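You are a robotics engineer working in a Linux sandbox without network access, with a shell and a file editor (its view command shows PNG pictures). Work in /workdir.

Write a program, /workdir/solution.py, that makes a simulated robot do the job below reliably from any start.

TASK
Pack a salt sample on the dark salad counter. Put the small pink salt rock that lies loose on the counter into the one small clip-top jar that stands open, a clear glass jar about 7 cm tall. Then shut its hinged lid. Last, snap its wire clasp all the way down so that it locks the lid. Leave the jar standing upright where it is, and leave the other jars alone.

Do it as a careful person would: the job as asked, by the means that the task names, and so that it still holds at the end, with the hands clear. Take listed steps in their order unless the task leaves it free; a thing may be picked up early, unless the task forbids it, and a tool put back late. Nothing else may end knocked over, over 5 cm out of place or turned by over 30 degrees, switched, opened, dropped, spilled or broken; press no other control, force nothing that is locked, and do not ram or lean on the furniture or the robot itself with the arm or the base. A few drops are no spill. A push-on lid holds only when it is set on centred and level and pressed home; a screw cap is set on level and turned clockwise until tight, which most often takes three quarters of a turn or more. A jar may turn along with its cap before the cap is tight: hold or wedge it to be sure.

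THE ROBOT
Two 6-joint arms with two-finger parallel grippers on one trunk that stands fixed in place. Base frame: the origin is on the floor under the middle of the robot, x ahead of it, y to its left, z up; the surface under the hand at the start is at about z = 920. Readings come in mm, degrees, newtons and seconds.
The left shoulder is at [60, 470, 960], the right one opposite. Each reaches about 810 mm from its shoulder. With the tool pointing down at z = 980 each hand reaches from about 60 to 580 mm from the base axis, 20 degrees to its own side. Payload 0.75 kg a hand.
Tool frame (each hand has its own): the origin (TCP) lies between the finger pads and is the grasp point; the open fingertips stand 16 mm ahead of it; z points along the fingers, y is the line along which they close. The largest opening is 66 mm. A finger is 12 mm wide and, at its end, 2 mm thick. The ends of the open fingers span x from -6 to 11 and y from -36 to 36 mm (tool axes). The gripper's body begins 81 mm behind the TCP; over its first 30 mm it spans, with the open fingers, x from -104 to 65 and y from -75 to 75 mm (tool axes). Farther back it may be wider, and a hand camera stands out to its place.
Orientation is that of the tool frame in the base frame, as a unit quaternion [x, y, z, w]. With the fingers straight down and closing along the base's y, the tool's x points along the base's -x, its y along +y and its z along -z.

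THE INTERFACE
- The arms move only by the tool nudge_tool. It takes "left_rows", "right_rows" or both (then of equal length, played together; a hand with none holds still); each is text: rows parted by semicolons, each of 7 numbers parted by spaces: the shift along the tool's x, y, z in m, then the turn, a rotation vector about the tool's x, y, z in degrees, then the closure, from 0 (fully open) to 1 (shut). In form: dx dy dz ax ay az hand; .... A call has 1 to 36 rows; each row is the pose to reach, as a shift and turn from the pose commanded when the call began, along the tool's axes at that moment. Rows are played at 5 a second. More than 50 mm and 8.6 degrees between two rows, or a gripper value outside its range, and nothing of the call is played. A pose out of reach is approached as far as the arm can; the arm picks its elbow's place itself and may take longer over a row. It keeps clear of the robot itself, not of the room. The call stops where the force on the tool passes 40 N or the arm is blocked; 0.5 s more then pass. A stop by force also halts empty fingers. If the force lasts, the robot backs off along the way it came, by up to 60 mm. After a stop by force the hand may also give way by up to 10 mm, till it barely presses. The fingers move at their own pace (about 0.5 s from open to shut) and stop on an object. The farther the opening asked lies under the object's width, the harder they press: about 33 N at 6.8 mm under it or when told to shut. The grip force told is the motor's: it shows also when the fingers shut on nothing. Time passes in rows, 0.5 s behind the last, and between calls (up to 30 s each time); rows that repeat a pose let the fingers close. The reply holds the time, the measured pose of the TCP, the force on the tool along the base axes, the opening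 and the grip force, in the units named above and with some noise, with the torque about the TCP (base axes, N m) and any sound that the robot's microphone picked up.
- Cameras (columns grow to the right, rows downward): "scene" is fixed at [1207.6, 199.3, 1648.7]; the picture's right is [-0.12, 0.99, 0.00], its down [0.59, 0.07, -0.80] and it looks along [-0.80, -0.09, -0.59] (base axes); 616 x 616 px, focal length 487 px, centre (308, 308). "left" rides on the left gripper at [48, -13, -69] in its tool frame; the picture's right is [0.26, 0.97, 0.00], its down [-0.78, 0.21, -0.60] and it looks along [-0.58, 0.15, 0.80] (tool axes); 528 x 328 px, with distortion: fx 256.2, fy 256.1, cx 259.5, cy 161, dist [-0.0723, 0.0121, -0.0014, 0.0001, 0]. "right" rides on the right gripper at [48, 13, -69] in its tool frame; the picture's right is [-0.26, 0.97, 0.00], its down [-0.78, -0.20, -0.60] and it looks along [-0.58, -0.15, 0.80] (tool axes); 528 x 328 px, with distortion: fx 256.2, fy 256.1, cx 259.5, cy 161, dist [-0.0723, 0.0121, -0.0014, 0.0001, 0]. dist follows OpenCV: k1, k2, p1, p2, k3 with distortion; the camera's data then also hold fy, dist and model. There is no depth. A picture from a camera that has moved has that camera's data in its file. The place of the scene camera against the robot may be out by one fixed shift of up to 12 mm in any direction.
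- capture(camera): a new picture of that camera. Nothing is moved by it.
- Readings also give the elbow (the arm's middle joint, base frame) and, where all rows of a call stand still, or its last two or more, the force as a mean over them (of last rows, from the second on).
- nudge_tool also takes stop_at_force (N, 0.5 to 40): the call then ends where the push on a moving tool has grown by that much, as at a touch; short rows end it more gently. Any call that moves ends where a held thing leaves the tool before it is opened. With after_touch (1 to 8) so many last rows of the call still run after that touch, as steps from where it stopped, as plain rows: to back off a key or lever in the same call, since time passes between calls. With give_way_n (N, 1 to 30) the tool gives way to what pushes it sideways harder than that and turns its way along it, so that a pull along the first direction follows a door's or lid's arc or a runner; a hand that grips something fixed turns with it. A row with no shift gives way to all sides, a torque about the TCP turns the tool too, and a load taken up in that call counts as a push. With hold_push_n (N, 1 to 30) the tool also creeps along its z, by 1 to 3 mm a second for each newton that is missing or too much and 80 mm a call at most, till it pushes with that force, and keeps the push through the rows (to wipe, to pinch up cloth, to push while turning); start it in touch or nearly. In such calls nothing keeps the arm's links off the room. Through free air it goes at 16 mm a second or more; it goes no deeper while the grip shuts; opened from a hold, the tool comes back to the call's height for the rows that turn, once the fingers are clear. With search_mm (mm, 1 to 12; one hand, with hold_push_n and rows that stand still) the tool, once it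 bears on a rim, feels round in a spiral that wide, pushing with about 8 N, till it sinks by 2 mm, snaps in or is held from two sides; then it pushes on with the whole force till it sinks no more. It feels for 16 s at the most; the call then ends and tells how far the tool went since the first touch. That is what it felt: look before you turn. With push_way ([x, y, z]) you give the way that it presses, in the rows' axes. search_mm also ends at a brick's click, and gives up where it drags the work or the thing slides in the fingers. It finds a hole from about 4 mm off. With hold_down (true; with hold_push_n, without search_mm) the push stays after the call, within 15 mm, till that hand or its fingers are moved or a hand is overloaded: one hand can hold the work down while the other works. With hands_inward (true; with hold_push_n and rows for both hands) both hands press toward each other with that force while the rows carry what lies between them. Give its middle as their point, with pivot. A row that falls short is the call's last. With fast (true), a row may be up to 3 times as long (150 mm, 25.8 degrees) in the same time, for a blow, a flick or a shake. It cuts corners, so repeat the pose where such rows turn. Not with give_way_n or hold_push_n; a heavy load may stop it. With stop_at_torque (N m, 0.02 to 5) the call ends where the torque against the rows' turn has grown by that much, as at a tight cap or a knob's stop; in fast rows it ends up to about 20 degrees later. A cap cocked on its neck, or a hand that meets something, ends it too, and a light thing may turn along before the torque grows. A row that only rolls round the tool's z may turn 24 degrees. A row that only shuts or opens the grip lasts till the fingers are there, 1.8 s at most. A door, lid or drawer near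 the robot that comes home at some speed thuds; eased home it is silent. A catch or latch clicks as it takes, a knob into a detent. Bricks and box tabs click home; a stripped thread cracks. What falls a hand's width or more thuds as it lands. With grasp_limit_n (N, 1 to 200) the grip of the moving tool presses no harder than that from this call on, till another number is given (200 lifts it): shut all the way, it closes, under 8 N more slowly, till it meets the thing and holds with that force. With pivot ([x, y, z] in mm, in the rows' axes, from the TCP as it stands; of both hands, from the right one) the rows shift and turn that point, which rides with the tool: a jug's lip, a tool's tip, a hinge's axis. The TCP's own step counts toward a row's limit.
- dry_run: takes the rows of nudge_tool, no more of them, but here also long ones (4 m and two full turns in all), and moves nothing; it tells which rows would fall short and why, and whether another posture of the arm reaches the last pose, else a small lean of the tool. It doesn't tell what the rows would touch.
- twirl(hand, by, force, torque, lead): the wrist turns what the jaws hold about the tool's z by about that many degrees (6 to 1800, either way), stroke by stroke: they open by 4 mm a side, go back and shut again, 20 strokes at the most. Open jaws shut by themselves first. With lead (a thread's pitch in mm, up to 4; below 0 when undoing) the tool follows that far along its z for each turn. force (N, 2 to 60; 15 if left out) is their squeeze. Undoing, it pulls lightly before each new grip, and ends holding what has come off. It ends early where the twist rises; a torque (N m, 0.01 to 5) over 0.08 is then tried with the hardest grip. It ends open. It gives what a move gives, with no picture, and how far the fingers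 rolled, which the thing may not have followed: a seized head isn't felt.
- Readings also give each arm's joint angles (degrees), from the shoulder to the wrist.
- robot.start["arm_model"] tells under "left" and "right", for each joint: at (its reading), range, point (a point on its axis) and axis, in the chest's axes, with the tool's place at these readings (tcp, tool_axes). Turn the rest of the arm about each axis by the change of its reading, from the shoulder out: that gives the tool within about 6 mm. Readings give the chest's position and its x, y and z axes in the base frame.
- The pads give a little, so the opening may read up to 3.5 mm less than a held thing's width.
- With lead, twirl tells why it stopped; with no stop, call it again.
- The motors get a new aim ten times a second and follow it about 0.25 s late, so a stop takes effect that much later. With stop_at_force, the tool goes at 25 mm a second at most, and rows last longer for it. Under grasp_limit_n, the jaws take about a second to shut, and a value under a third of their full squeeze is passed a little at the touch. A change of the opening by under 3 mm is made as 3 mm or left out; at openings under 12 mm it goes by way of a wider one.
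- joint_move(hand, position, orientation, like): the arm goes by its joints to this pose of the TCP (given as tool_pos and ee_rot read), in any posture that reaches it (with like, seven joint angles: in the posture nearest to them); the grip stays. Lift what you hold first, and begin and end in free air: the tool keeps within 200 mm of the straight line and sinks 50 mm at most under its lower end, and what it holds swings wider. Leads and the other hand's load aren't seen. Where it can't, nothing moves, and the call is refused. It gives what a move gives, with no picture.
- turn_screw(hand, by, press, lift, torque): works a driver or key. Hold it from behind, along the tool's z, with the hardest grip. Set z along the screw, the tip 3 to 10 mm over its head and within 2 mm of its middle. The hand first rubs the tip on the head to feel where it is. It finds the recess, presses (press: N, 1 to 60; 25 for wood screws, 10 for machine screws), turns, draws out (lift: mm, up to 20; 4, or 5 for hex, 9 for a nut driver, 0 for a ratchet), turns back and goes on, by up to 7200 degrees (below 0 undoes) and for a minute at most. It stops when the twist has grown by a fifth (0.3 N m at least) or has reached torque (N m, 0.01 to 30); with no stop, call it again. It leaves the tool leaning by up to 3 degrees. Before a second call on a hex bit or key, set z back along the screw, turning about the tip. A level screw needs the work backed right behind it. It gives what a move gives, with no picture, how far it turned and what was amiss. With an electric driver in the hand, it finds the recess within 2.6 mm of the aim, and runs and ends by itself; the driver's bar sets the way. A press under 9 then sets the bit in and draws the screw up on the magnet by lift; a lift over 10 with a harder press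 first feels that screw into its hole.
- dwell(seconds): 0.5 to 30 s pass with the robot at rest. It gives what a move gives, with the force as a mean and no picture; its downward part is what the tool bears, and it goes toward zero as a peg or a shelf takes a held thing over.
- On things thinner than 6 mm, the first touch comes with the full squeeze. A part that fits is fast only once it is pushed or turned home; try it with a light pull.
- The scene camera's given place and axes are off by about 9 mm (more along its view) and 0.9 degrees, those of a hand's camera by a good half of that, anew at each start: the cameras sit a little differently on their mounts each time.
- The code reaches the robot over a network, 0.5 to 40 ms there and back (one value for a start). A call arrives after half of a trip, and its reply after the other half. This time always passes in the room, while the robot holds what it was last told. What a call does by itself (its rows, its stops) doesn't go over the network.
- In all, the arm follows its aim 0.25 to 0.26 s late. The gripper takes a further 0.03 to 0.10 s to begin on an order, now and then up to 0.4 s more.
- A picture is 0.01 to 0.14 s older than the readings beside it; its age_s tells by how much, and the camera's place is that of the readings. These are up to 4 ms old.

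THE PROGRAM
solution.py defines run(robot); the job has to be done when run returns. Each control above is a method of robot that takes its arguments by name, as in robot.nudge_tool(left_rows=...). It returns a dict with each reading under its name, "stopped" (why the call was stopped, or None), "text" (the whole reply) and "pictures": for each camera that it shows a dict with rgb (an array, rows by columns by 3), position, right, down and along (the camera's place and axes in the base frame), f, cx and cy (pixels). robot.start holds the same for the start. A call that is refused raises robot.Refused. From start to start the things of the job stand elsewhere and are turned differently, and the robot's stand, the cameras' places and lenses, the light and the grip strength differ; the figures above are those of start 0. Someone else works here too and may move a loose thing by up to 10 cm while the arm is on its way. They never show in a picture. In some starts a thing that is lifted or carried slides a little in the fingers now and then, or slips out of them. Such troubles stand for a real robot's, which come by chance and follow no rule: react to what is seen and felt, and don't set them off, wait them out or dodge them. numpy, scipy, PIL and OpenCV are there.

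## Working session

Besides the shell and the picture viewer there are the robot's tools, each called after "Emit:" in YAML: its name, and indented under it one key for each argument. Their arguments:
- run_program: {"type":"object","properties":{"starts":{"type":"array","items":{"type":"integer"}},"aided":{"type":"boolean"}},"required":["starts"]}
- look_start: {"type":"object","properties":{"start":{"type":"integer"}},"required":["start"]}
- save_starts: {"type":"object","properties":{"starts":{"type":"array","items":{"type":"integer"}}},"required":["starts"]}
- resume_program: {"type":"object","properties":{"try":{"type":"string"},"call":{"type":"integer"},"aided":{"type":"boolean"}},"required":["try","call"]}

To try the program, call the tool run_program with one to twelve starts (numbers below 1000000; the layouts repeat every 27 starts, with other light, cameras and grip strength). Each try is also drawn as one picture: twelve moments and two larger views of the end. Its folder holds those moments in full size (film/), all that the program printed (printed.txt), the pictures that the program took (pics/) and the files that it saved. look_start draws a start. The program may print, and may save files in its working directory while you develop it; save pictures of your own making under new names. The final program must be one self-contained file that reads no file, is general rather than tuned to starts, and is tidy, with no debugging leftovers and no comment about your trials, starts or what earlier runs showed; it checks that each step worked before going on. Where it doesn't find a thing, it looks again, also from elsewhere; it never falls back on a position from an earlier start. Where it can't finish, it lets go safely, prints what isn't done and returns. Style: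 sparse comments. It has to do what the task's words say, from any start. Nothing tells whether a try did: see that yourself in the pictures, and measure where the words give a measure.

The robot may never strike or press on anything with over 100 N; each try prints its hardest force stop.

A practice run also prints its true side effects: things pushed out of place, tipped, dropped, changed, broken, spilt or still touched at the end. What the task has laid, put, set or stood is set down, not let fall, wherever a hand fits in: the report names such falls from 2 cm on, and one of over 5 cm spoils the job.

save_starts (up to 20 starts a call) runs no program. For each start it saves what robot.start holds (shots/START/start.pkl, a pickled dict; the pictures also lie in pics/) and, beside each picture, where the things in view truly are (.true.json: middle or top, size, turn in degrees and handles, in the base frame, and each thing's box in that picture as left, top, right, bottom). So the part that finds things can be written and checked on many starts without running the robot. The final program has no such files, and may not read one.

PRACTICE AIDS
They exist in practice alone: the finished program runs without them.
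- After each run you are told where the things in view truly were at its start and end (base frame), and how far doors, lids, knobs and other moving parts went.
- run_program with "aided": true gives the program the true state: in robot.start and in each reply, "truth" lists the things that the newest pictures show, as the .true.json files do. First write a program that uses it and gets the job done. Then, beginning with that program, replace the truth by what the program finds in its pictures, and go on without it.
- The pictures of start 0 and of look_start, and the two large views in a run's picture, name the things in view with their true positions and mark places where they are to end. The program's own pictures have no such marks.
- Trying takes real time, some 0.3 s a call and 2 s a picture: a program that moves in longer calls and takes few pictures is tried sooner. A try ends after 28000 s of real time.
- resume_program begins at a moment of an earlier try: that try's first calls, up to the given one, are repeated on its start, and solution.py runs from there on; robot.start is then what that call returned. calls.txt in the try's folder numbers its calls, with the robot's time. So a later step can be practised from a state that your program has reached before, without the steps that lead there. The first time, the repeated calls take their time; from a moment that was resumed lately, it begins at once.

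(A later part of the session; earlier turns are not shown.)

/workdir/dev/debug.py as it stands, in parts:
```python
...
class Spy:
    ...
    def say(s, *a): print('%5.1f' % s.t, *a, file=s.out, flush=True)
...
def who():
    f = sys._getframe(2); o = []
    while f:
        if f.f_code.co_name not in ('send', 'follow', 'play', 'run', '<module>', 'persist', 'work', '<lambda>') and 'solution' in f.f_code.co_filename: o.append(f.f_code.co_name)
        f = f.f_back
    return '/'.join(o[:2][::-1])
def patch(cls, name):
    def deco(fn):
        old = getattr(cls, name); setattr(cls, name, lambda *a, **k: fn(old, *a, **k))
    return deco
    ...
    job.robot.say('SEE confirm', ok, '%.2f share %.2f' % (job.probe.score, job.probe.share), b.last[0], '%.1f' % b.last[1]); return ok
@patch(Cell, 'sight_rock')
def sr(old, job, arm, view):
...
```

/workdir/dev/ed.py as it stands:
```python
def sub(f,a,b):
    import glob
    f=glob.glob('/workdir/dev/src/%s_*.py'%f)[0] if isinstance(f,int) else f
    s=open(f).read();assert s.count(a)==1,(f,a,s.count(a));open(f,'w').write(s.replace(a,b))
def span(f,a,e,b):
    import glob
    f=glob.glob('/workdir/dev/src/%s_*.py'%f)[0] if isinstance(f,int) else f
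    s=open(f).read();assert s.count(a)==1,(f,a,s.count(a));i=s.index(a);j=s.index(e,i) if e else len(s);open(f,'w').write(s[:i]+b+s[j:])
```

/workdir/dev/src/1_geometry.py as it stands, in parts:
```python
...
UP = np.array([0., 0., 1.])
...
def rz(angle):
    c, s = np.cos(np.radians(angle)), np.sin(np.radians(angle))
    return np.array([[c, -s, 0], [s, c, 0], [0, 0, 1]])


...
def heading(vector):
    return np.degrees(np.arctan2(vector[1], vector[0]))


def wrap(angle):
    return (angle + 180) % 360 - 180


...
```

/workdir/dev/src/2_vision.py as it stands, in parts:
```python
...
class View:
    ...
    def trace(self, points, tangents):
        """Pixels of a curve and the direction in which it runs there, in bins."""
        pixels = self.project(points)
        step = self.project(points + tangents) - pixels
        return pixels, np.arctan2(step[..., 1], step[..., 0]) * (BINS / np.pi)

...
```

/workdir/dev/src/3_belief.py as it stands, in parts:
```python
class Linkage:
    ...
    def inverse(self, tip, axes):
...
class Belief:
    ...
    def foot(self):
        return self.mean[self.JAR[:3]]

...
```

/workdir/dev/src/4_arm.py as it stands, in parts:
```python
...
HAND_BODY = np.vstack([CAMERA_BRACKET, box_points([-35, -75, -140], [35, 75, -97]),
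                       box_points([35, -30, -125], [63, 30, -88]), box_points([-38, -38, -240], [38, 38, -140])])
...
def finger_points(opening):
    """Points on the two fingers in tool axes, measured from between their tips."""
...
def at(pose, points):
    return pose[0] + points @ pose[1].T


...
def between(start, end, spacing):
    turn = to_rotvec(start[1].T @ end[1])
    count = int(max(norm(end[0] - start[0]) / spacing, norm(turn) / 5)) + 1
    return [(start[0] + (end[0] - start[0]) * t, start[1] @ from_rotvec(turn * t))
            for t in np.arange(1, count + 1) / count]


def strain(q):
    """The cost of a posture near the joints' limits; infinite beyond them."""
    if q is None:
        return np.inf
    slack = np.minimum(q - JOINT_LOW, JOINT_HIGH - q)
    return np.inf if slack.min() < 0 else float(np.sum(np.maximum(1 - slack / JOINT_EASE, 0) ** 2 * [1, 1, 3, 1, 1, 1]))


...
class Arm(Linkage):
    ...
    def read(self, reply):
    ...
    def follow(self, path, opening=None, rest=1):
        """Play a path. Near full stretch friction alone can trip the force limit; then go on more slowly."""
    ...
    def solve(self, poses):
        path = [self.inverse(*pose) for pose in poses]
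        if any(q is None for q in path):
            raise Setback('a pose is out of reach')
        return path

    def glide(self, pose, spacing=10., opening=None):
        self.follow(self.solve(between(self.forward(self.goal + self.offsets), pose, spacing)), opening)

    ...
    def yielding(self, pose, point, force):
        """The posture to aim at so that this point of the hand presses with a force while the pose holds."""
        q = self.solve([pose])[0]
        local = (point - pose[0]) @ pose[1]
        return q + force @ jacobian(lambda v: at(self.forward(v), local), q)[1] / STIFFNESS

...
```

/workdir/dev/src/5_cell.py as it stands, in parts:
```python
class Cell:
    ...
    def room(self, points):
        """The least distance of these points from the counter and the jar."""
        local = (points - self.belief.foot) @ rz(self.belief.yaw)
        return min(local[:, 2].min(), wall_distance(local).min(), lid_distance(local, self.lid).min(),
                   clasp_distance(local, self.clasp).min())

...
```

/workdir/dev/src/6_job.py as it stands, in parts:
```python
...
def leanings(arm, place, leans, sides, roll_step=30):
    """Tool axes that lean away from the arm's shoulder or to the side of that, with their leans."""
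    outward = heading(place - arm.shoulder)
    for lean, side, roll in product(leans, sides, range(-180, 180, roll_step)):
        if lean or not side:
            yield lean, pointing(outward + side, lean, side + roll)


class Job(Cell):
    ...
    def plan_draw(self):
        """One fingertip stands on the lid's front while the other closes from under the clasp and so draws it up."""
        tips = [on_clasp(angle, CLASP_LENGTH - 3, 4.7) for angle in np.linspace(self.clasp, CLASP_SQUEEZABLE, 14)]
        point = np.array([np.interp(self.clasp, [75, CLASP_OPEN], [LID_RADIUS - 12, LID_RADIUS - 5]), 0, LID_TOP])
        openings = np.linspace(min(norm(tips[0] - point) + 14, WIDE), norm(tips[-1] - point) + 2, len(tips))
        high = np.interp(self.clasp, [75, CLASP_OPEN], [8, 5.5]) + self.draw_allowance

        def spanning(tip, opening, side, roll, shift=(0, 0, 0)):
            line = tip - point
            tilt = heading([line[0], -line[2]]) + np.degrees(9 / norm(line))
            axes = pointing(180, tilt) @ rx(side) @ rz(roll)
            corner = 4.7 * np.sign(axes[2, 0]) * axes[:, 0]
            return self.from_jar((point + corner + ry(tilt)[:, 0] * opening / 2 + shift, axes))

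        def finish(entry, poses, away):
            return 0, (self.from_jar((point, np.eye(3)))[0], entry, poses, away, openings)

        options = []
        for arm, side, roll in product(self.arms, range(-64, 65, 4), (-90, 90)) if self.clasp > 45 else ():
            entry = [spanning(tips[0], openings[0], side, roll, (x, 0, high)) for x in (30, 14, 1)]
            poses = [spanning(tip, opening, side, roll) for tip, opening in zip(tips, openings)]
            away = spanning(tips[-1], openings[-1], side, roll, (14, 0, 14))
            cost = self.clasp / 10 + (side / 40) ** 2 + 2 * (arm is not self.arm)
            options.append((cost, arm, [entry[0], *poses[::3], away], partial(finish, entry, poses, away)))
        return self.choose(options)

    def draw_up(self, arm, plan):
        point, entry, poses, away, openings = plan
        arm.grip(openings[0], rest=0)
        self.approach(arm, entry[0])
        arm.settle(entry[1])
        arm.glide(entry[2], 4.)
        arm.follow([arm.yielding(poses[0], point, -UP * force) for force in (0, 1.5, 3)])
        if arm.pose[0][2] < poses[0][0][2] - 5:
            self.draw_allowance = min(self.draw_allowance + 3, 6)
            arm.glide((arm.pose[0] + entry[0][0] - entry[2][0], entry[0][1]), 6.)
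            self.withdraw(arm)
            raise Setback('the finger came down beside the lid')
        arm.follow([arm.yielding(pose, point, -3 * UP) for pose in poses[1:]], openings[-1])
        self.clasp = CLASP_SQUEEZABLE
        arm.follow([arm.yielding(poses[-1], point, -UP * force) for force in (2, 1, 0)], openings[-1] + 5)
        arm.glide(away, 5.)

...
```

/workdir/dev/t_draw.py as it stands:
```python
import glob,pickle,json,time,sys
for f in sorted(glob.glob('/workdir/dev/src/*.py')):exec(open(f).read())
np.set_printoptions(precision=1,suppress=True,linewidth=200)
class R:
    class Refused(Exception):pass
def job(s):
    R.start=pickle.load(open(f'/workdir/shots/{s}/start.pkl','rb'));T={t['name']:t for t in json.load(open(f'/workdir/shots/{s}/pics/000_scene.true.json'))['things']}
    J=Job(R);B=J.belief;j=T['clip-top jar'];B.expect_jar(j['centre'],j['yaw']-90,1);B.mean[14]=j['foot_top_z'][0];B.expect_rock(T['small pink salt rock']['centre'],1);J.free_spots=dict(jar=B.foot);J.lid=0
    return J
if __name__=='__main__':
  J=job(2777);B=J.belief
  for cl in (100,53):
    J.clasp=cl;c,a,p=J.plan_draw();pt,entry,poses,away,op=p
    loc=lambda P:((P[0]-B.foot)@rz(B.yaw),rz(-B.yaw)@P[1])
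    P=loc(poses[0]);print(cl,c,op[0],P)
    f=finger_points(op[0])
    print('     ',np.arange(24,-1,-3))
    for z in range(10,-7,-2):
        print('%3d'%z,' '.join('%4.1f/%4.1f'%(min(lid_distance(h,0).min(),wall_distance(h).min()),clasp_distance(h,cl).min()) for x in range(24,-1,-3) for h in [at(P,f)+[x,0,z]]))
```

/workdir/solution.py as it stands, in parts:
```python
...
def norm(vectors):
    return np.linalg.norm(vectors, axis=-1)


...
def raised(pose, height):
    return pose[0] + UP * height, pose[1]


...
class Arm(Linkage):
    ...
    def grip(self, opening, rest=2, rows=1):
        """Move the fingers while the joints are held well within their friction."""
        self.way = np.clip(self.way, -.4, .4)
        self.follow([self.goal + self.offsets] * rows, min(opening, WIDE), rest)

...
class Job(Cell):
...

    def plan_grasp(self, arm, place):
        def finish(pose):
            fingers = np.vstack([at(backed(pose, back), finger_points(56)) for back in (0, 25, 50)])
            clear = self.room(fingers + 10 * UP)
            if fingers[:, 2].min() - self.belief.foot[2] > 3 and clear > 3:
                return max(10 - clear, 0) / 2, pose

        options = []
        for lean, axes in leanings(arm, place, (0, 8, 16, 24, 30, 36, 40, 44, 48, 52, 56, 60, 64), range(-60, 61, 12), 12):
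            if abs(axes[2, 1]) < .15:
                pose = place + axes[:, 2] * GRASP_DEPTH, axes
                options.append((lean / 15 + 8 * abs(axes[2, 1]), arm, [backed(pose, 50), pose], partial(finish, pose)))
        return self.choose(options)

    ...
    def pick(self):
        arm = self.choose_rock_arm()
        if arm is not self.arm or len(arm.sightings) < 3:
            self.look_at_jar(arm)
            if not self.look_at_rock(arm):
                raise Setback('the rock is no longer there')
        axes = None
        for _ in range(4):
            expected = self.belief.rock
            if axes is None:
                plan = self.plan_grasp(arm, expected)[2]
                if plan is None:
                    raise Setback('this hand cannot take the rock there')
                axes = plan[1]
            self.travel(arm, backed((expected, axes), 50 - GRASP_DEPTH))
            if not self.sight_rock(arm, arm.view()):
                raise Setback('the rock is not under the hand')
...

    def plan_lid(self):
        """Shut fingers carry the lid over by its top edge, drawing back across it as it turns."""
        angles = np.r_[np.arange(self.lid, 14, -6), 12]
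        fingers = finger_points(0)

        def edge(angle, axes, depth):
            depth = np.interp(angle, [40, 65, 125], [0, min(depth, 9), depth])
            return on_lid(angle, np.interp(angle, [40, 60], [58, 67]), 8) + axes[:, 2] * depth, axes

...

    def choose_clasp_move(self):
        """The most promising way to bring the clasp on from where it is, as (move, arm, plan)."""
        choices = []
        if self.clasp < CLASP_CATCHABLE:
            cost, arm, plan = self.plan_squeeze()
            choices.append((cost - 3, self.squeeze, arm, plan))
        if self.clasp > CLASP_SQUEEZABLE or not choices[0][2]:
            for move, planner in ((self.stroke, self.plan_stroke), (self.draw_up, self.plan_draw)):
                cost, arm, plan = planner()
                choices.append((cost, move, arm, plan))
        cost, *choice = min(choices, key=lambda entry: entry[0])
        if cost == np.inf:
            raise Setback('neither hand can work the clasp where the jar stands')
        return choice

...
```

```bash
cd /workdir && PYTHONPATH=dev python - <<'E'
from ed import *
sub(6,"""            entry = [spanning(tips[0], openings[0], side, roll, (x, 0, high)) for x in (30, 14, 1)]
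""","""            entry = [spanning(tips[0], openings[0], side, roll, shift) for shift in way_in]
""")
sub(6,"""+ self.draw_allowance
""","""+ self.draw_allowance
        way_in = (30, 0, high), (14, 0, high), (3.5, 0, high), (-2, 0, high - 4)
""")
sub(6,"""        arm.glide(entry[2], 4.)
        arm.follow([arm.yielding(poses[0], point, -UP * force) for force in (0, 1.5, 3)])
""","""        arm.follow(arm.solve(between(*entry[1:3], 4.) + between(*entry[2:], 3.)), rest=0)
        arm.follow([arm.yielding(poses[0], point, -UP * force) for force in (0, 1.5, 3)])
""")
sub(6,"entry[0][0] - entry[2][0]","entry[0][0] - entry[-1][0]")
sub(6,"""            poses = [spanning(tip, opening, side, roll) for tip, opening in zip(tips, openings)]""","""            poses = [spanning(tip, opening, side, roll, (-2, 0, 0)) for tip, opening in zip(tips, openings)]""")
sub(6,"def spanning(tip, opening, side, roll, shift=(0, 0, 0)):","def spanning(tip, opening, side, roll, shift):")
sub(6,"cost = self.clasp / 10 +","cost = self.clasp / 14 +")
E
cat > dev/t_2217.py <<'E'
from t_draw import *
J=job(2217);J.lid=125;B=J.belief;J.free_spots['rock']=B.rock
print(B.foot,B.yaw,B.rock,(B.rock-B.foot)@rz(B.yaw))
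arm=J.arms[1];res=[]
for lean,axes in leanings(arm,B.rock,range(30,82,3),range(-90,91,5),6):
    if abs(axes[2,1])>.45:continue
    for depth,up in((3.5,0),(0,3)):
        pose=B.rock+axes[:,2]*depth+UP*up,axes
        qs=[arm.inverse(*pose)]
        if strain(qs[0])==np.inf:continue
        f=at(pose,finger_points(44))
        res.append((min(J.room(at(pose,HAND_BODY)),J.room(f+10*UP)),J.room(at(pose,HAND_BODY)),f[:,2].min()-B.foot[2],lean,wrap(heading(axes[:,2])-heading(B.rock-arm.shoulder)),axes[2,0],axes[2,1],depth,*qs[0]))
res.sort(reverse=True)
print(np.array(res[:15]));print(np.array([r for r in res if abs(r[6])<.15][:8]))
E
python dev/t_2217.py
```

```text
[ 547. -120.  929.] -221.0 [662. -68. 943.] [ -52.7 -114.7   14. ]
[[  -1.2   -1.2   12.9   48.    10.     0.7    0.     0.    30.9   49.2   45.1   15.1   39.4  157.5]
 [  -1.4   -1.4   10.6   57.    35.    -0.8   -0.1    0.    23.6   57.8   32.9   47.9   53.2  -69.2]
 [  -1.5   -1.5    2.7   45.    -5.     0.7   -0.2    3.5   35.1   52.    39.2   -6.5   44.2 -151.8]
 [  -1.6   -1.6    7.8   57.    35.    -0.8   -0.     3.5   23.8   59.    31.5   47.7   53.2  -62.8]
 [  -1.6   -1.6    5.3   60.    40.    -0.9   -0.1    3.5   22.4   63.9   23.6   52.3   58.7  -73.9]
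 [  -1.7   -1.7   10.    60.   -40.    -0.9    0.1    0.    45.3   62.6   25.4  -52.6   58.6   74.5]
 [  -1.7   -1.7   11.6   42.   -10.     0.7   -0.1    0.    36.3   55.8   29.3  -10.3   54.  -156.5]
 [  -1.7   -1.7    2.1   42.     5.    -0.6    0.3    3.5   32.4   58.1   25.3    5.1   54.9   15.4]
 [  -1.7   -1.7    7.5   42.     0.     0.6   -0.3    0.    33.8   54.3   32.2   -0.1   51.5 -155.9]
 [  -1.8   -1.3    3.9   48.    20.     0.6    0.4    0.    28.1   52.9   38.    26.    47.2  109.8]
 [  -1.8   -1.3    3.9   48.    20.    -0.6   -0.4    0.    28.4   53.4   36.4   25.3   47.9  -69.1]
 [  -1.8   -1.8    3.7   48.    25.     0.6    0.4    0.    26.9   56.2   31.7   29.5   52.7  103.5]
 [  -1.8   -1.8    3.7   48.    25.    -0.6   -0.4    0.    27.2   56.7   30.1   28.9   53.5  -75.5]
 [  -1.9   -1.9    3.8   54.    35.    -0.8   -0.2    3.5   24.3   62.    23.9   42.1   57.7  -68.7]
 [  -1.9   -1.9    3.5   54.    25.    -0.7    0.4    0.    26.3   52.    42.5   39.2   43.4  -20.1]]
[[  -1.2   -1.2   12.9   48.    10.     0.7    0.     0.    30.9   49.2   45.1   15.1   39.4  157.5]
 [  -1.4   -1.4   10.6   57.    35.    -0.8   -0.1    0.    23.6   57.8   32.9   47.9   53.2  -69.2]
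 [  -1.6   -1.6    7.8   57.    35.    -0.8   -0.     3.5   23.8   59.    31.5   47.7   53.2  -62.8]
 [  -1.6   -1.6    5.3   60.    40.    -0.9   -0.1    3.5   22.4   63.9   23.6   52.3   58.7  -73.9]
 [  -1.7   -1.7   10.    60.   -40.    -0.9    0.1    0.    45.3   62.6   25.4  -52.6   58.6   74.5]
 [  -1.7   -1.7   11.6   42.   -10.     0.7   -0.1    0.    36.3   55.8   29.3  -10.3   54.  -156.5]
 [  -2.1   -2.1   13.2   48.    25.    -0.7    0.     0.    27.1   57.3   28.9   28.7   54.1  -39.2]
 [  -2.1   -2.1    6.    42.   -10.     0.7   -0.1    3.5   36.2   57.    28.2  -10.3   54.  -156.6]]
```

View /workdir/shots/2217/pics/000_scene.png

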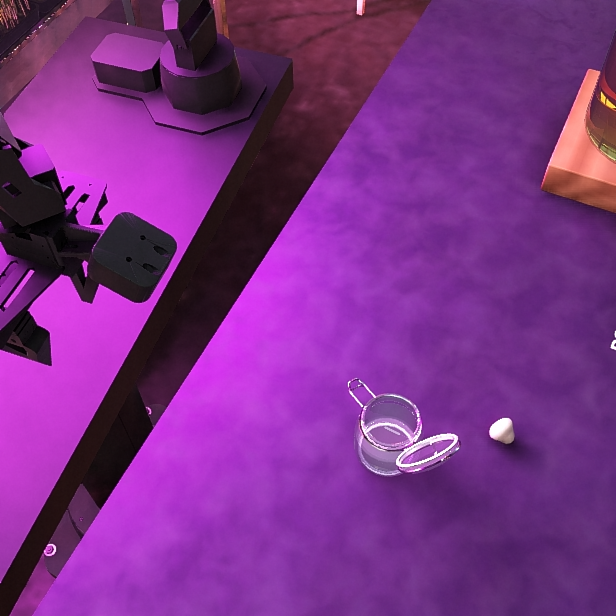

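```bash
cd /workdir && python - <<'E'
import glob,re,numpy as np
n=0
for f in sorted(glob.glob('runs/*/trace.txt')):
    L=open(f).read().split('\n');last=None;o=[];picked=False;lj=None;seen=False
    for l in L:
        m=re.search(r'rock\?? (-?\d+) (-?\d+) (\d+)',l);j=re.search(r'jar\?? (-?\d+) (-?\d+) (\d+) y',l)
        if 'pick/grip' in l and re.search(r' w 2\d',l):picked=True
        if m:
            seen=True
            p=np.array(list(map(int,m.groups())))
            if last is not None and not picked and abs(p-last).max()>6:o.append(('rock',l[:30],p-last))
            last=p
        if j:
            p=np.array(list(map(int,j.groups())))
            if lj is not None and abs(p-lj).max()>14:o.append(('jar',l[:30],p-lj))
            lj=p
    n+=seen
    if o:print(f,o[:3])
print(n)
E
grep -h "trying again\|Not fin" runs/0[2-4]*/printed.txt | sed -E 's/[0-9]+/N/g' | cut -c1-110 | sort | uniq -c
```

```text
runs/025_start17/trace.txt [('rock', ' 34.6 l pick/glide 7 err [-0. ', array([-6,  5, 50])), ('rock', ' 39.7 l put_in/travel 22 err [', array([-188, -225,   47])), ('rock', ' 42.4 l settle/glide 5 err [ 0', array([  2,   0, -27]))]
runs/025_start21/trace.txt [('rock', ' 43.4 l pick/glide 7 err [ 1. ', array([-13,  -2,  46])), ('rock', ' 47.3 l put_in/travel 16 err [', array([ -80, -167,   54])), ('rock', ' 57.4 l put_in/travel 27 err [', array([ 1,  8, -1]))]
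runs/026_start17/trace.txt [('rock', ' 36.5 l pick/glide 7 err [ 0. ', array([-7,  4, 47])), ('rock', ' 41.6 l put_in/travel 22 err [', array([-189, -225,   51])), ('rock', ' 44.1 l settle/glide 5 err [ 1', array([  3,  -1, -27]))]
runs/026_start21/trace.txt [('rock', ' 38.9 l pick/glide 7 err [ 0. ', array([-13,  -3,  46])), ('rock', ' 44.9 l put_in/travel 25 err [', array([ -84, -161,   52])), ('rock', ' 47.3 l settle/glide 5 err [-2', array([  8,  -7, -32]))]
runs/026_start9/trace.txt [('rock', ' 70.6 l pick/glide 6 err [-2. ', array([-15,   1,  47])), ('rock', ' 77.7 l put_in/travel 26 err [', array([ -83, -171,   51])), ('rock', ' 80.2 l settle/glide 5 err [-4', array([ 11, -12, -22]))]
runs/027_start12/trace.txt [('rock', ' 96.1 l pick/glide 6 err [ 1. ', array([-31,  22,  28])), ('rock', ' 99.2 l set_down/travel 12 err', array([-170,  -62,   18])), ('rock', '101.7 l set_down/glide 10 err ', array([ 13, -17, -42]))]
runs/027_start13/trace.txt [('rock', ' 46.0 l pick/glide 7 err [-1. ', array([-24,   7,  42])), ('rock', ' 49.9 l put_in/travel 15 err [', array([-118, -221,   53])), ('rock', ' 52.7 l settle/glide 6 err [-1', array([ 10,  -8, -22]))]
runs/027_start2/trace.txt [('rock', ' 80.2 l pick/glide 6 err [-0. ', array([-26,  24,  34]))]
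runs/027_start23/trace.txt [('rock', ' 73.8 l pick/glide 7 err [-1. ', array([-4, 11, 48])), ('rock', ' 77.9 l put_in/travel 14 err [', array([ -56, -131,   56])), ('rock', ' 80.7 l settle/glide 6 err [-1', array([  8, -11, -25]))]
runs/027_start39/trace.txt [('rock', ' 81.0 l pick/glide 7 err [-1. ', array([-36,  19,  27])), ('rock', ' 84.4 l set_down/travel 14 err', array([-191, -111,   21])), ('rock', ' 87.0 l set_down/glide 10 err ', array([ 15, -16, -44]))]
runs/028_start23/trace.txt [('rock', ' 84.0 l pick/glide 6 err [ 1. ', array([-4,  4, 51])), ('rock', ' 87.9 l put_in/travel 14 err [', array([ -62, -124,   56])), ('rock', ' 90.7 l settle/glide 6 err [-1', array([  9, -12, -23]))]
runs/028_start38/trace.txt [('rock', ' 77.8 l pick/glide 6 err [ 0. ', array([-14,  -1,  50])), ('rock', ' 82.4 l put_in/travel 15 err [', array([ -82, -134,   58])), ('rock', ' 85.2 l settle/glide 6 err [-0', array([  7, -10, -26]))]
runs/028_start54/trace.txt [('rock', ' 53.8 l pick/glide 6 err [ 0. ', array([ 0,  1, 49])), ('rock', ' 57.4 l put_in/travel 15 err [', array([ 12, 195,  54])), ('rock', ' 60.0 l settle/glide 5 err [ 1', array([  1,  -1, -31]))]
runs/028_start58/trace.txt [('rock', ' 77.5 l pick/glide 7 err [-0. ', array([ 1,  0, 53])), ('rock', ' 82.8 l set_down/travel 14 err', array([ -75, -221,    0])), ('rock', ' 85.5 l set_down/glide 10 err ', array([ -1,   0, -53]))]
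runs/028_start59/trace.txt [('rock', ' 46.2 l pick/glide 7 err [-0. ', array([-7, -3, 50])), ('rock', ' 51.2 l set_down/travel 22 err', array([-208, -199,    5])), ('rock', ' 54.0 l set_down/glide 10 err ', array([ -1,   0, -50]))]
runs/028_start60/trace.txt [('rock', ' 86.6 l pick/glide 6 err [-1. ', array([-26,  29,  25])), ('rock', ' 90.6 l set_down/travel 11 err', array([-146,   37,   26])), ('rock', ' 93.1 l set_down/glide 10 err ', array([ 14,  -7, -46]))]
runs/028_start61/trace.txt [('rock', ' 73.7 l pick/glide 7 err [ 0. ', array([ 0,  0, 50])), ('rock', ' 77.6 l put_in/travel 15 err [', array([  40, -249,   53])), ('rock', ' 80.2 l settle/glide 5 err [ 0', array([  1, -12, -25]))]
runs/028_start62/trace.txt [('rock', ' 51.6 l pick/glide 7 err [ 1. ', array([ 2, -1, 57])), ('rock', ' 56.9 l put_in/travel 20 err [', array([   0, -160,   54])), ('rock', ' 59.7 l settle/glide 6 err [-0', array([  9,  -9, -31]))]
runs/028_start64/trace.txt [('rock', ' 80.1 r pick/glide 6 err [ 1. ', array([-39, -18,  26])), ('rock', ' 84.2 r put_in/travel 17 err [', array([ -29, -179,   79])), ('rock', ' 86.9 r settle/glide 6 err [ 0', array([  4,   4, -33]))]
runs/029_start2/trace.txt [('rock', ' 76.8 l pick/glide 6 err [ 1. ', array([-24,  22,  34])), ('rock', ' 80.4 l set_down/travel 10 err', array([-126,  -11,   15])), ('rock', ' 82.9 l set_down/glide 10 err ', array([  8, -13, -45]))]
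runs/029_start38/trace.txt [('rock', ' 70.6 l pick/glide 7 err [ 2. ', array([-12,   2,  51])), ('rock', ' 75.1 l put_in/travel 15 err [', array([ -84, -135,   61])), ('rock', ' 77.9 l settle/glide 6 err [-1', array([  7, -10, -28]))]
runs/029_start55/trace.txt [('rock', ' 67.2 l pick/glide 7 err [-1. ', array([ 0,  0, 48])), ('rock', ' 74.7 l put_in/travel 27 err [', array([  66, -235,   49])), ('rock', ' 77.4 l settle/glide 6 err [-1', array([  7,  -8, -26]))]
runs/029_start57/trace.txt [('rock', ' 37.8 r pick/glide 6 err [-1. ', array([-5,  3, 49])), ('rock', ' 41.1 r put_in/travel 13 err [', array([-109,  -58,   49])), ('rock', ' 43.8 r settle/glide 6 err [ 0', array([  2,   0, -26]))]
runs/029_start59/trace.txt [('rock', ' 46.1 l pick/glide 7 err [ 0. ', array([-8, -2, 51])), ('rock', ' 54.8 l set_down/travel 22 err', array([-209, -198,    5])), ('rock', ' 57.4 l set_down/glide 10 err ', array([ -1,  -1, -51]))]
runs/029_start62/trace.txt [('rock', ' 40.7 l pick/glide 7 err [ 0. ', array([ 1, -1, 55])), ('rock', ' 46.0 l put_in/travel 20 err [', array([   1, -160,   55])), ('rock', ' 48.7 l settle/glide 6 err [-0', array([  9,  -9, -32]))]
runs/029_start64/trace.txt [('rock', ' 62.5 r pick/glide 6 err [ 0. ', array([-39, -19,  24])), ('rock', ' 66.5 r put_in/travel 17 err [', array([ -29, -178,   79])), ('rock', ' 69.2 r settle/glide 6 err [ 0', array([  3,   3, -33]))]
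runs/030_start14/trace.txt [('rock', ' 67.3 l pick/glide 6 err [ 2. ', array([-5,  0, 51])), ('rock', ' 71.8 l set_down/travel 9 err ', array([-94, -80,   4])), ('rock', ' 74.4 l set_down/glide 10 err ', array([ -2,  -3, -51]))]
runs/030_start20/trace.txt [('rock', ' 73.0 l pick/glide 6 err [ 0. ', array([-10,  41,  27])), ('rock', ' 78.1 l put_in/travel 17 err [', array([-119,  -40,   71])), ('rock', ' 80.8 l settle/glide 6 err [-2', array([  9, -13, -25]))]
runs/030_start23/trace.txt [('rock', ' 69.9 l pick/glide 7 err [-1. ', array([-5, 14, 51])), ('rock', ' 74.0 l put_in/travel 14 err [', array([ -57, -133,   57])), ('rock', ' 76.6 l settle/glide 5 err [-1', array([  8, -11, -26]))]
runs/030_start26/trace.txt [('rock', ' 35.5 l pick/glide 7 err [ 0. ', array([ 0,  1, 50])), ('rock', ' 39.6 l put_in/travel 17 err [', array([ -50, -248,   54])), ('rock', ' 42.4 l settle/glide 6 err [ 1', array([  0,  -2, -29]))]
runs/030_start38/trace.txt [('rock', ' 68.5 l pick/glide 6 err [-0. ', array([-15,  -1,  50])), ('rock', ' 73.1 l put_in/travel 15 err [', array([ -81, -135,   57])), ('rock', ' 75.9 l settle/glide 6 err [ 0', array([  8, -12, -25]))]
runs/030_start39/trace.txt [('rock', ' 79.2 l pick/glide 6 err [-0. ', array([-35,  20,  28])), ('rock', ' 83.5 l set_down/travel 14 err', array([-215, -110,   20])), ('rock', ' 86.0 l set_down/glide 10 err ', array([  9, -12, -43]))]
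runs/030_start47/trace.txt [('rock', ' 75.5 l pick/glide 6 err [-2. ', array([-15,  39,  28])), ('rock', ' 80.4 l put_in/travel 17 err [', array([-114,  -40,   71])), ('rock', ' 83.2 l settle/glide 6 err [-0', array([ 10, -12, -25]))]
62
      1 Not finished, neither hand can take the salt rock where it lies: the salt rock is not in the jar, the lid is n
      2 Not finished, neither hand can work the clasp where the jar stands: the clasp is not locked, the hands are not
      1 Not finished, no place on the counter is within the reach of both hands: the salt rock is not in the jar, the 
      1 Not finished, the jar was not found: the lid is not shut, the clasp is not locked.
      1 Not finished, the salt rock was not found: the salt rock is not in the jar, the lid is not shut, the clasp is 
      2 trying again: a pose is out of reach
      2 trying again: stopped in row N (left hand): the force on the tool passed its limit at N N (the readings are fr
      1 trying again: stopped in row N (left hand): the held thing left the tool; the commanded pose is now the measur
      7 trying again: stopped in row N (right hand): the force on the tool passed its limit at N N (the readings are f
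      1 trying again: the fingers missed the clasp
```

```bash
cd /workdir && cat > dev/faults.py <<'E'

# ---- fault injection (dev only)
import os, re
FAULTS = {}
_m = re.search(r'start(\d+)', os.getcwd())
START = int(_m.group(1)) if _m else -1
FAULT = {1:'rock1', 3:'rock2', 4:'drop', 6:'dropnear', 7:'jar1', 10:'jar2', 13:'jar3', 16:'jar4', 18:'dropnear', 24:'drop'}.get(START)
print('cwd', os.getcwd()[-30:], FAULT)
def once(name):
    global FAULT
    if FAULT == name:
        FAULT = None; return True
def shift(job, what, d):
    b = job.belief; b.mean[(b.JAR if what == 'jar' else b.ROCK)[:2]] += d; job.robot.say('FAULT', what, d)
@patch(Cell, 'travel')
def tv(old, job, arm, pose):
    w = who()
    if 'put_in' in w and once('drop'):
        mid = between(arm.pose, pose, 10); old(job, arm, raised(mid[len(mid) // 3], 0)); arm.grip(45); arm.grip(22); job.robot.say('FAULT drop')
    if 'put_in' in w and once('dropnear'):
        d = rz(job.belief.yaw) @ [20, 50, 0]; d = d if (job.belief.foot - arm.shoulder) @ d < 0 else rz(job.belief.yaw) @ [20, -50, 0]
        old(job, arm, (job.belief.foot + d + UP * 100, pose[1])); arm.grip(45); arm.grip(22); job.robot.say('FAULT dropnear')
    old(job, arm, pose)
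@patch(Job, 'plan_grasp')
def pg(old, job, arm, place):
    if who().endswith('pick') and once('rock1'):
        shift(job, 'rock', [-70, 60]); place[:] = job.belief.rock
    return old(job, arm, place)
@patch(Cell, 'sight_rock')
def sr2(old, job, arm, view):
    r = old(job, arm, view)
    if who().endswith('pick') and FAULT == 'rock2':
        f = sys._getframe()
        while f.f_code.co_name != 'pick': f = f.f_back
        if norm(job.belief.rock - f.f_locals['expected']) < 8 and once('rock2'):
            shift(job, 'rock', [-40, 45]); f.f_locals['expected'][:] = job.belief.rock
    return r
@patch(Job, 'put_in')
def pi(old, job, arm):
    if once('jar1'): shift(job, 'jar', [-60, -50])
    return old(job, arm)
@patch(Job, 'plan_lid')
def pl(old, job):
    if old(job)[1] is job.arm and once('jar2'): shift(job, 'jar', [-50, 50])
    return old(job)
@patch(Job, 'choose_clasp_move')
def cm(old, job):
    m, arm, _ = old(job)
    if arm is job.arm and m == job.stroke and once('jar3'): shift(job, 'jar', [-45, 30])
    if arm is job.arm and m == job.squeeze and once('jar4'): shift(job, 'jar', [-12, 8])
    return old(job)
E
cat > dev/build.sh <<'E'
cd /workdir
if [ "$1" = debug ]; then cat dev/src/*.py dev/debug.py > solution.py; elif [ "$1" = faults ]; then cat dev/src/*.py dev/debug.py dev/faults.py > solution.py; else cat dev/src/*.py | grep -v '#DBG' > solution.py; fi
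python -c "import ast;ast.parse(open('/workdir/solution.py').read())"
E
sh dev/build.sh faults; cat dev/src/3_belief.py
```

```text
class Linkage:
    """The kinematics of one arm, with its six joints counted the same way on either side."""

    def __init__(self, side):
        self.side = side
        self.hand = 1 if side == 'left' else -1
        self.shoulder = np.array([60., 470. * self.hand, 960.])
        self.slots = np.arange(6) + (0 if side == 'left' else 6)

    def chain(self, q):
        """Elbow, wrist and tool axes."""
        waist = rz(q[0])
        elbow = self.shoulder + waist @ ry(q[1] + CRANK)[:, 2] * UPPER_ARM
        forearm = waist @ ry(q[1] + q[2])
        return elbow, elbow + forearm[:, 2] * FOREARM, forearm @ rz(q[3]) @ ry(q[4]) @ rz(q[5])

    def forward(self, q):
        _, wrist, axes = self.chain(q)
        return wrist + axes @ (TIP + HAND * UP), axes

    def inverse(self, tip, axes):
        wrist = tip - axes @ (TIP + HAND * UP) - self.shoulder
        span = norm(wrist)
        if not 50 < span < UPPER_ARM + FOREARM:
            return None
        bend = np.degrees(np.arccos((span ** 2 - UPPER_ARM ** 2 - FOREARM ** 2) / (2 * UPPER_ARM * FOREARM)))
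        upper = np.degrees(np.arccos(wrist[2] / span) - np.arcsin(FOREARM * np.sin(np.radians(bend)) / span))
        rest = (rz(heading(wrist)) @ ry(upper + bend)).T @ axes
        return np.array([heading(wrist), upper - CRANK, bend + CRANK, heading(rest[:2, 2]),
                         np.degrees(np.arccos(np.clip(rest[2, 2], -1, 1))), heading([-rest[2, 0], rest[2, 1]])])


class Belief:
    """A Kalman filter over the arms' joint offsets and the places of the jar and the rock."""

    JAR, ROCK = np.arange(12, 16), np.arange(16, 19)

    def __init__(self, arms):
        self.mean = np.zeros(19)
        self.cov = np.zeros((19, 19))
        for arm in arms:
            q = arm.inverse(arm.shoulder + [380, 0, 25], pointing(0, 15))
            slope = jacobian(lambda v: arm.forward(v)[0], q)[1] / np.array([[5.], [4.], [3.]])
            information = slope.T @ slope + np.diag(np.array([1.5, 1.2, 1.2, 3, 3, 3.5]) ** -2)
            self.cov[np.ix_(arm.slots, arm.slots)] = np.linalg.inv(information)
        self.assume(self.JAR[2:3], [COUNTER], [10])

    @property
    def foot(self):
        return self.mean[self.JAR[:3]]

    @property
    def yaw(self):
        return self.mean[self.JAR[3]]

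    @property
    def rock(self):
        return self.mean[self.ROCK] + self.foot * UP

    def spread_of(self, slots):
        return np.sqrt(self.cov[slots, slots])

    def assume(self, slots, values, spreads):
        self.mean[slots] = values
        self.cov[slots] = self.cov[:, slots] = 0
        self.cov[slots, slots] = np.square(spreads)

    def expect_jar(self, place, yaw, doubt):
        self.assume(self.JAR[[0, 1, 3]], [place[0], place[1], yaw], [doubt] * 3)

    def loosen_jar(self, doubt):
        slots = self.JAR[[0, 1, 3]]
        self.cov[slots, slots] += doubt ** 2

    def expect_rock(self, place, doubt):
        self.assume(self.ROCK, [place[0], place[1], ROCK_RADIUS], [doubt, doubt, 2.5])

    def update(self, misfit, noise, gate):
        """Take in a measurement unless it is more than gate standard deviations off."""
        x = self.mean
        for _ in range(3):
            miss, slope = jacobian(misfit, x)
            miss = miss + slope @ (self.mean - x)
            weight = np.linalg.inv(slope @ self.cov @ slope.T + noise)
            gain = self.cov @ slope.T @ weight
            x = self.mean - gain @ miss
        self.last = miss, np.sqrt(miss @ weight @ miss)  #DBG
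        if miss @ weight @ miss > gate ** 2:
            return False
        self.mean, self.cov = x, self.cov - gain @ slope @ self.cov
        self.cov = (self.cov + self.cov.T) / 2
        return True

    def see_jar(self, arm, fit, gate):
        view = fit.view
        middle = (fit.pose[:3] - view.place) @ view.axes
        upright = view.axes.T @ from_rotvec([*fit.pose[3:5], 0]) @ rz(fit.pose[5])

        def misfit(x):
            place, axes = arm.camera(arm.reading + x[arm.slots])
            jar = x[self.JAR]
            return np.r_[place + axes @ middle - jar[:3] - JAR_MIDDLE, to_rotvec(axes @ upright @ rz(-jar[3]))]

        sight = (fit.pose[:3] - view.place) * .008
        noise = 2 * fit.covariance + np.diag(np.square([.7, .7, .7, .6, .6, .7]))
        noise[:3, :3] += np.outer(sight, sight)
        return self.update(misfit, noise, gate)

    def see_rock(self, arm, view, place, gate):
        ray = (place - view.place) @ view.axes

        def misfit(x):
            camera, axes = arm.camera(arm.reading + x[arm.slots])
            local = (x[self.ROCK] + x[self.JAR[2]] * UP - camera) @ axes
            return local[:2] - ray[:2] * local[2] / ray[2]

        return self.update(misfit, np.eye(2) * 1.6 ** 2, gate)
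```

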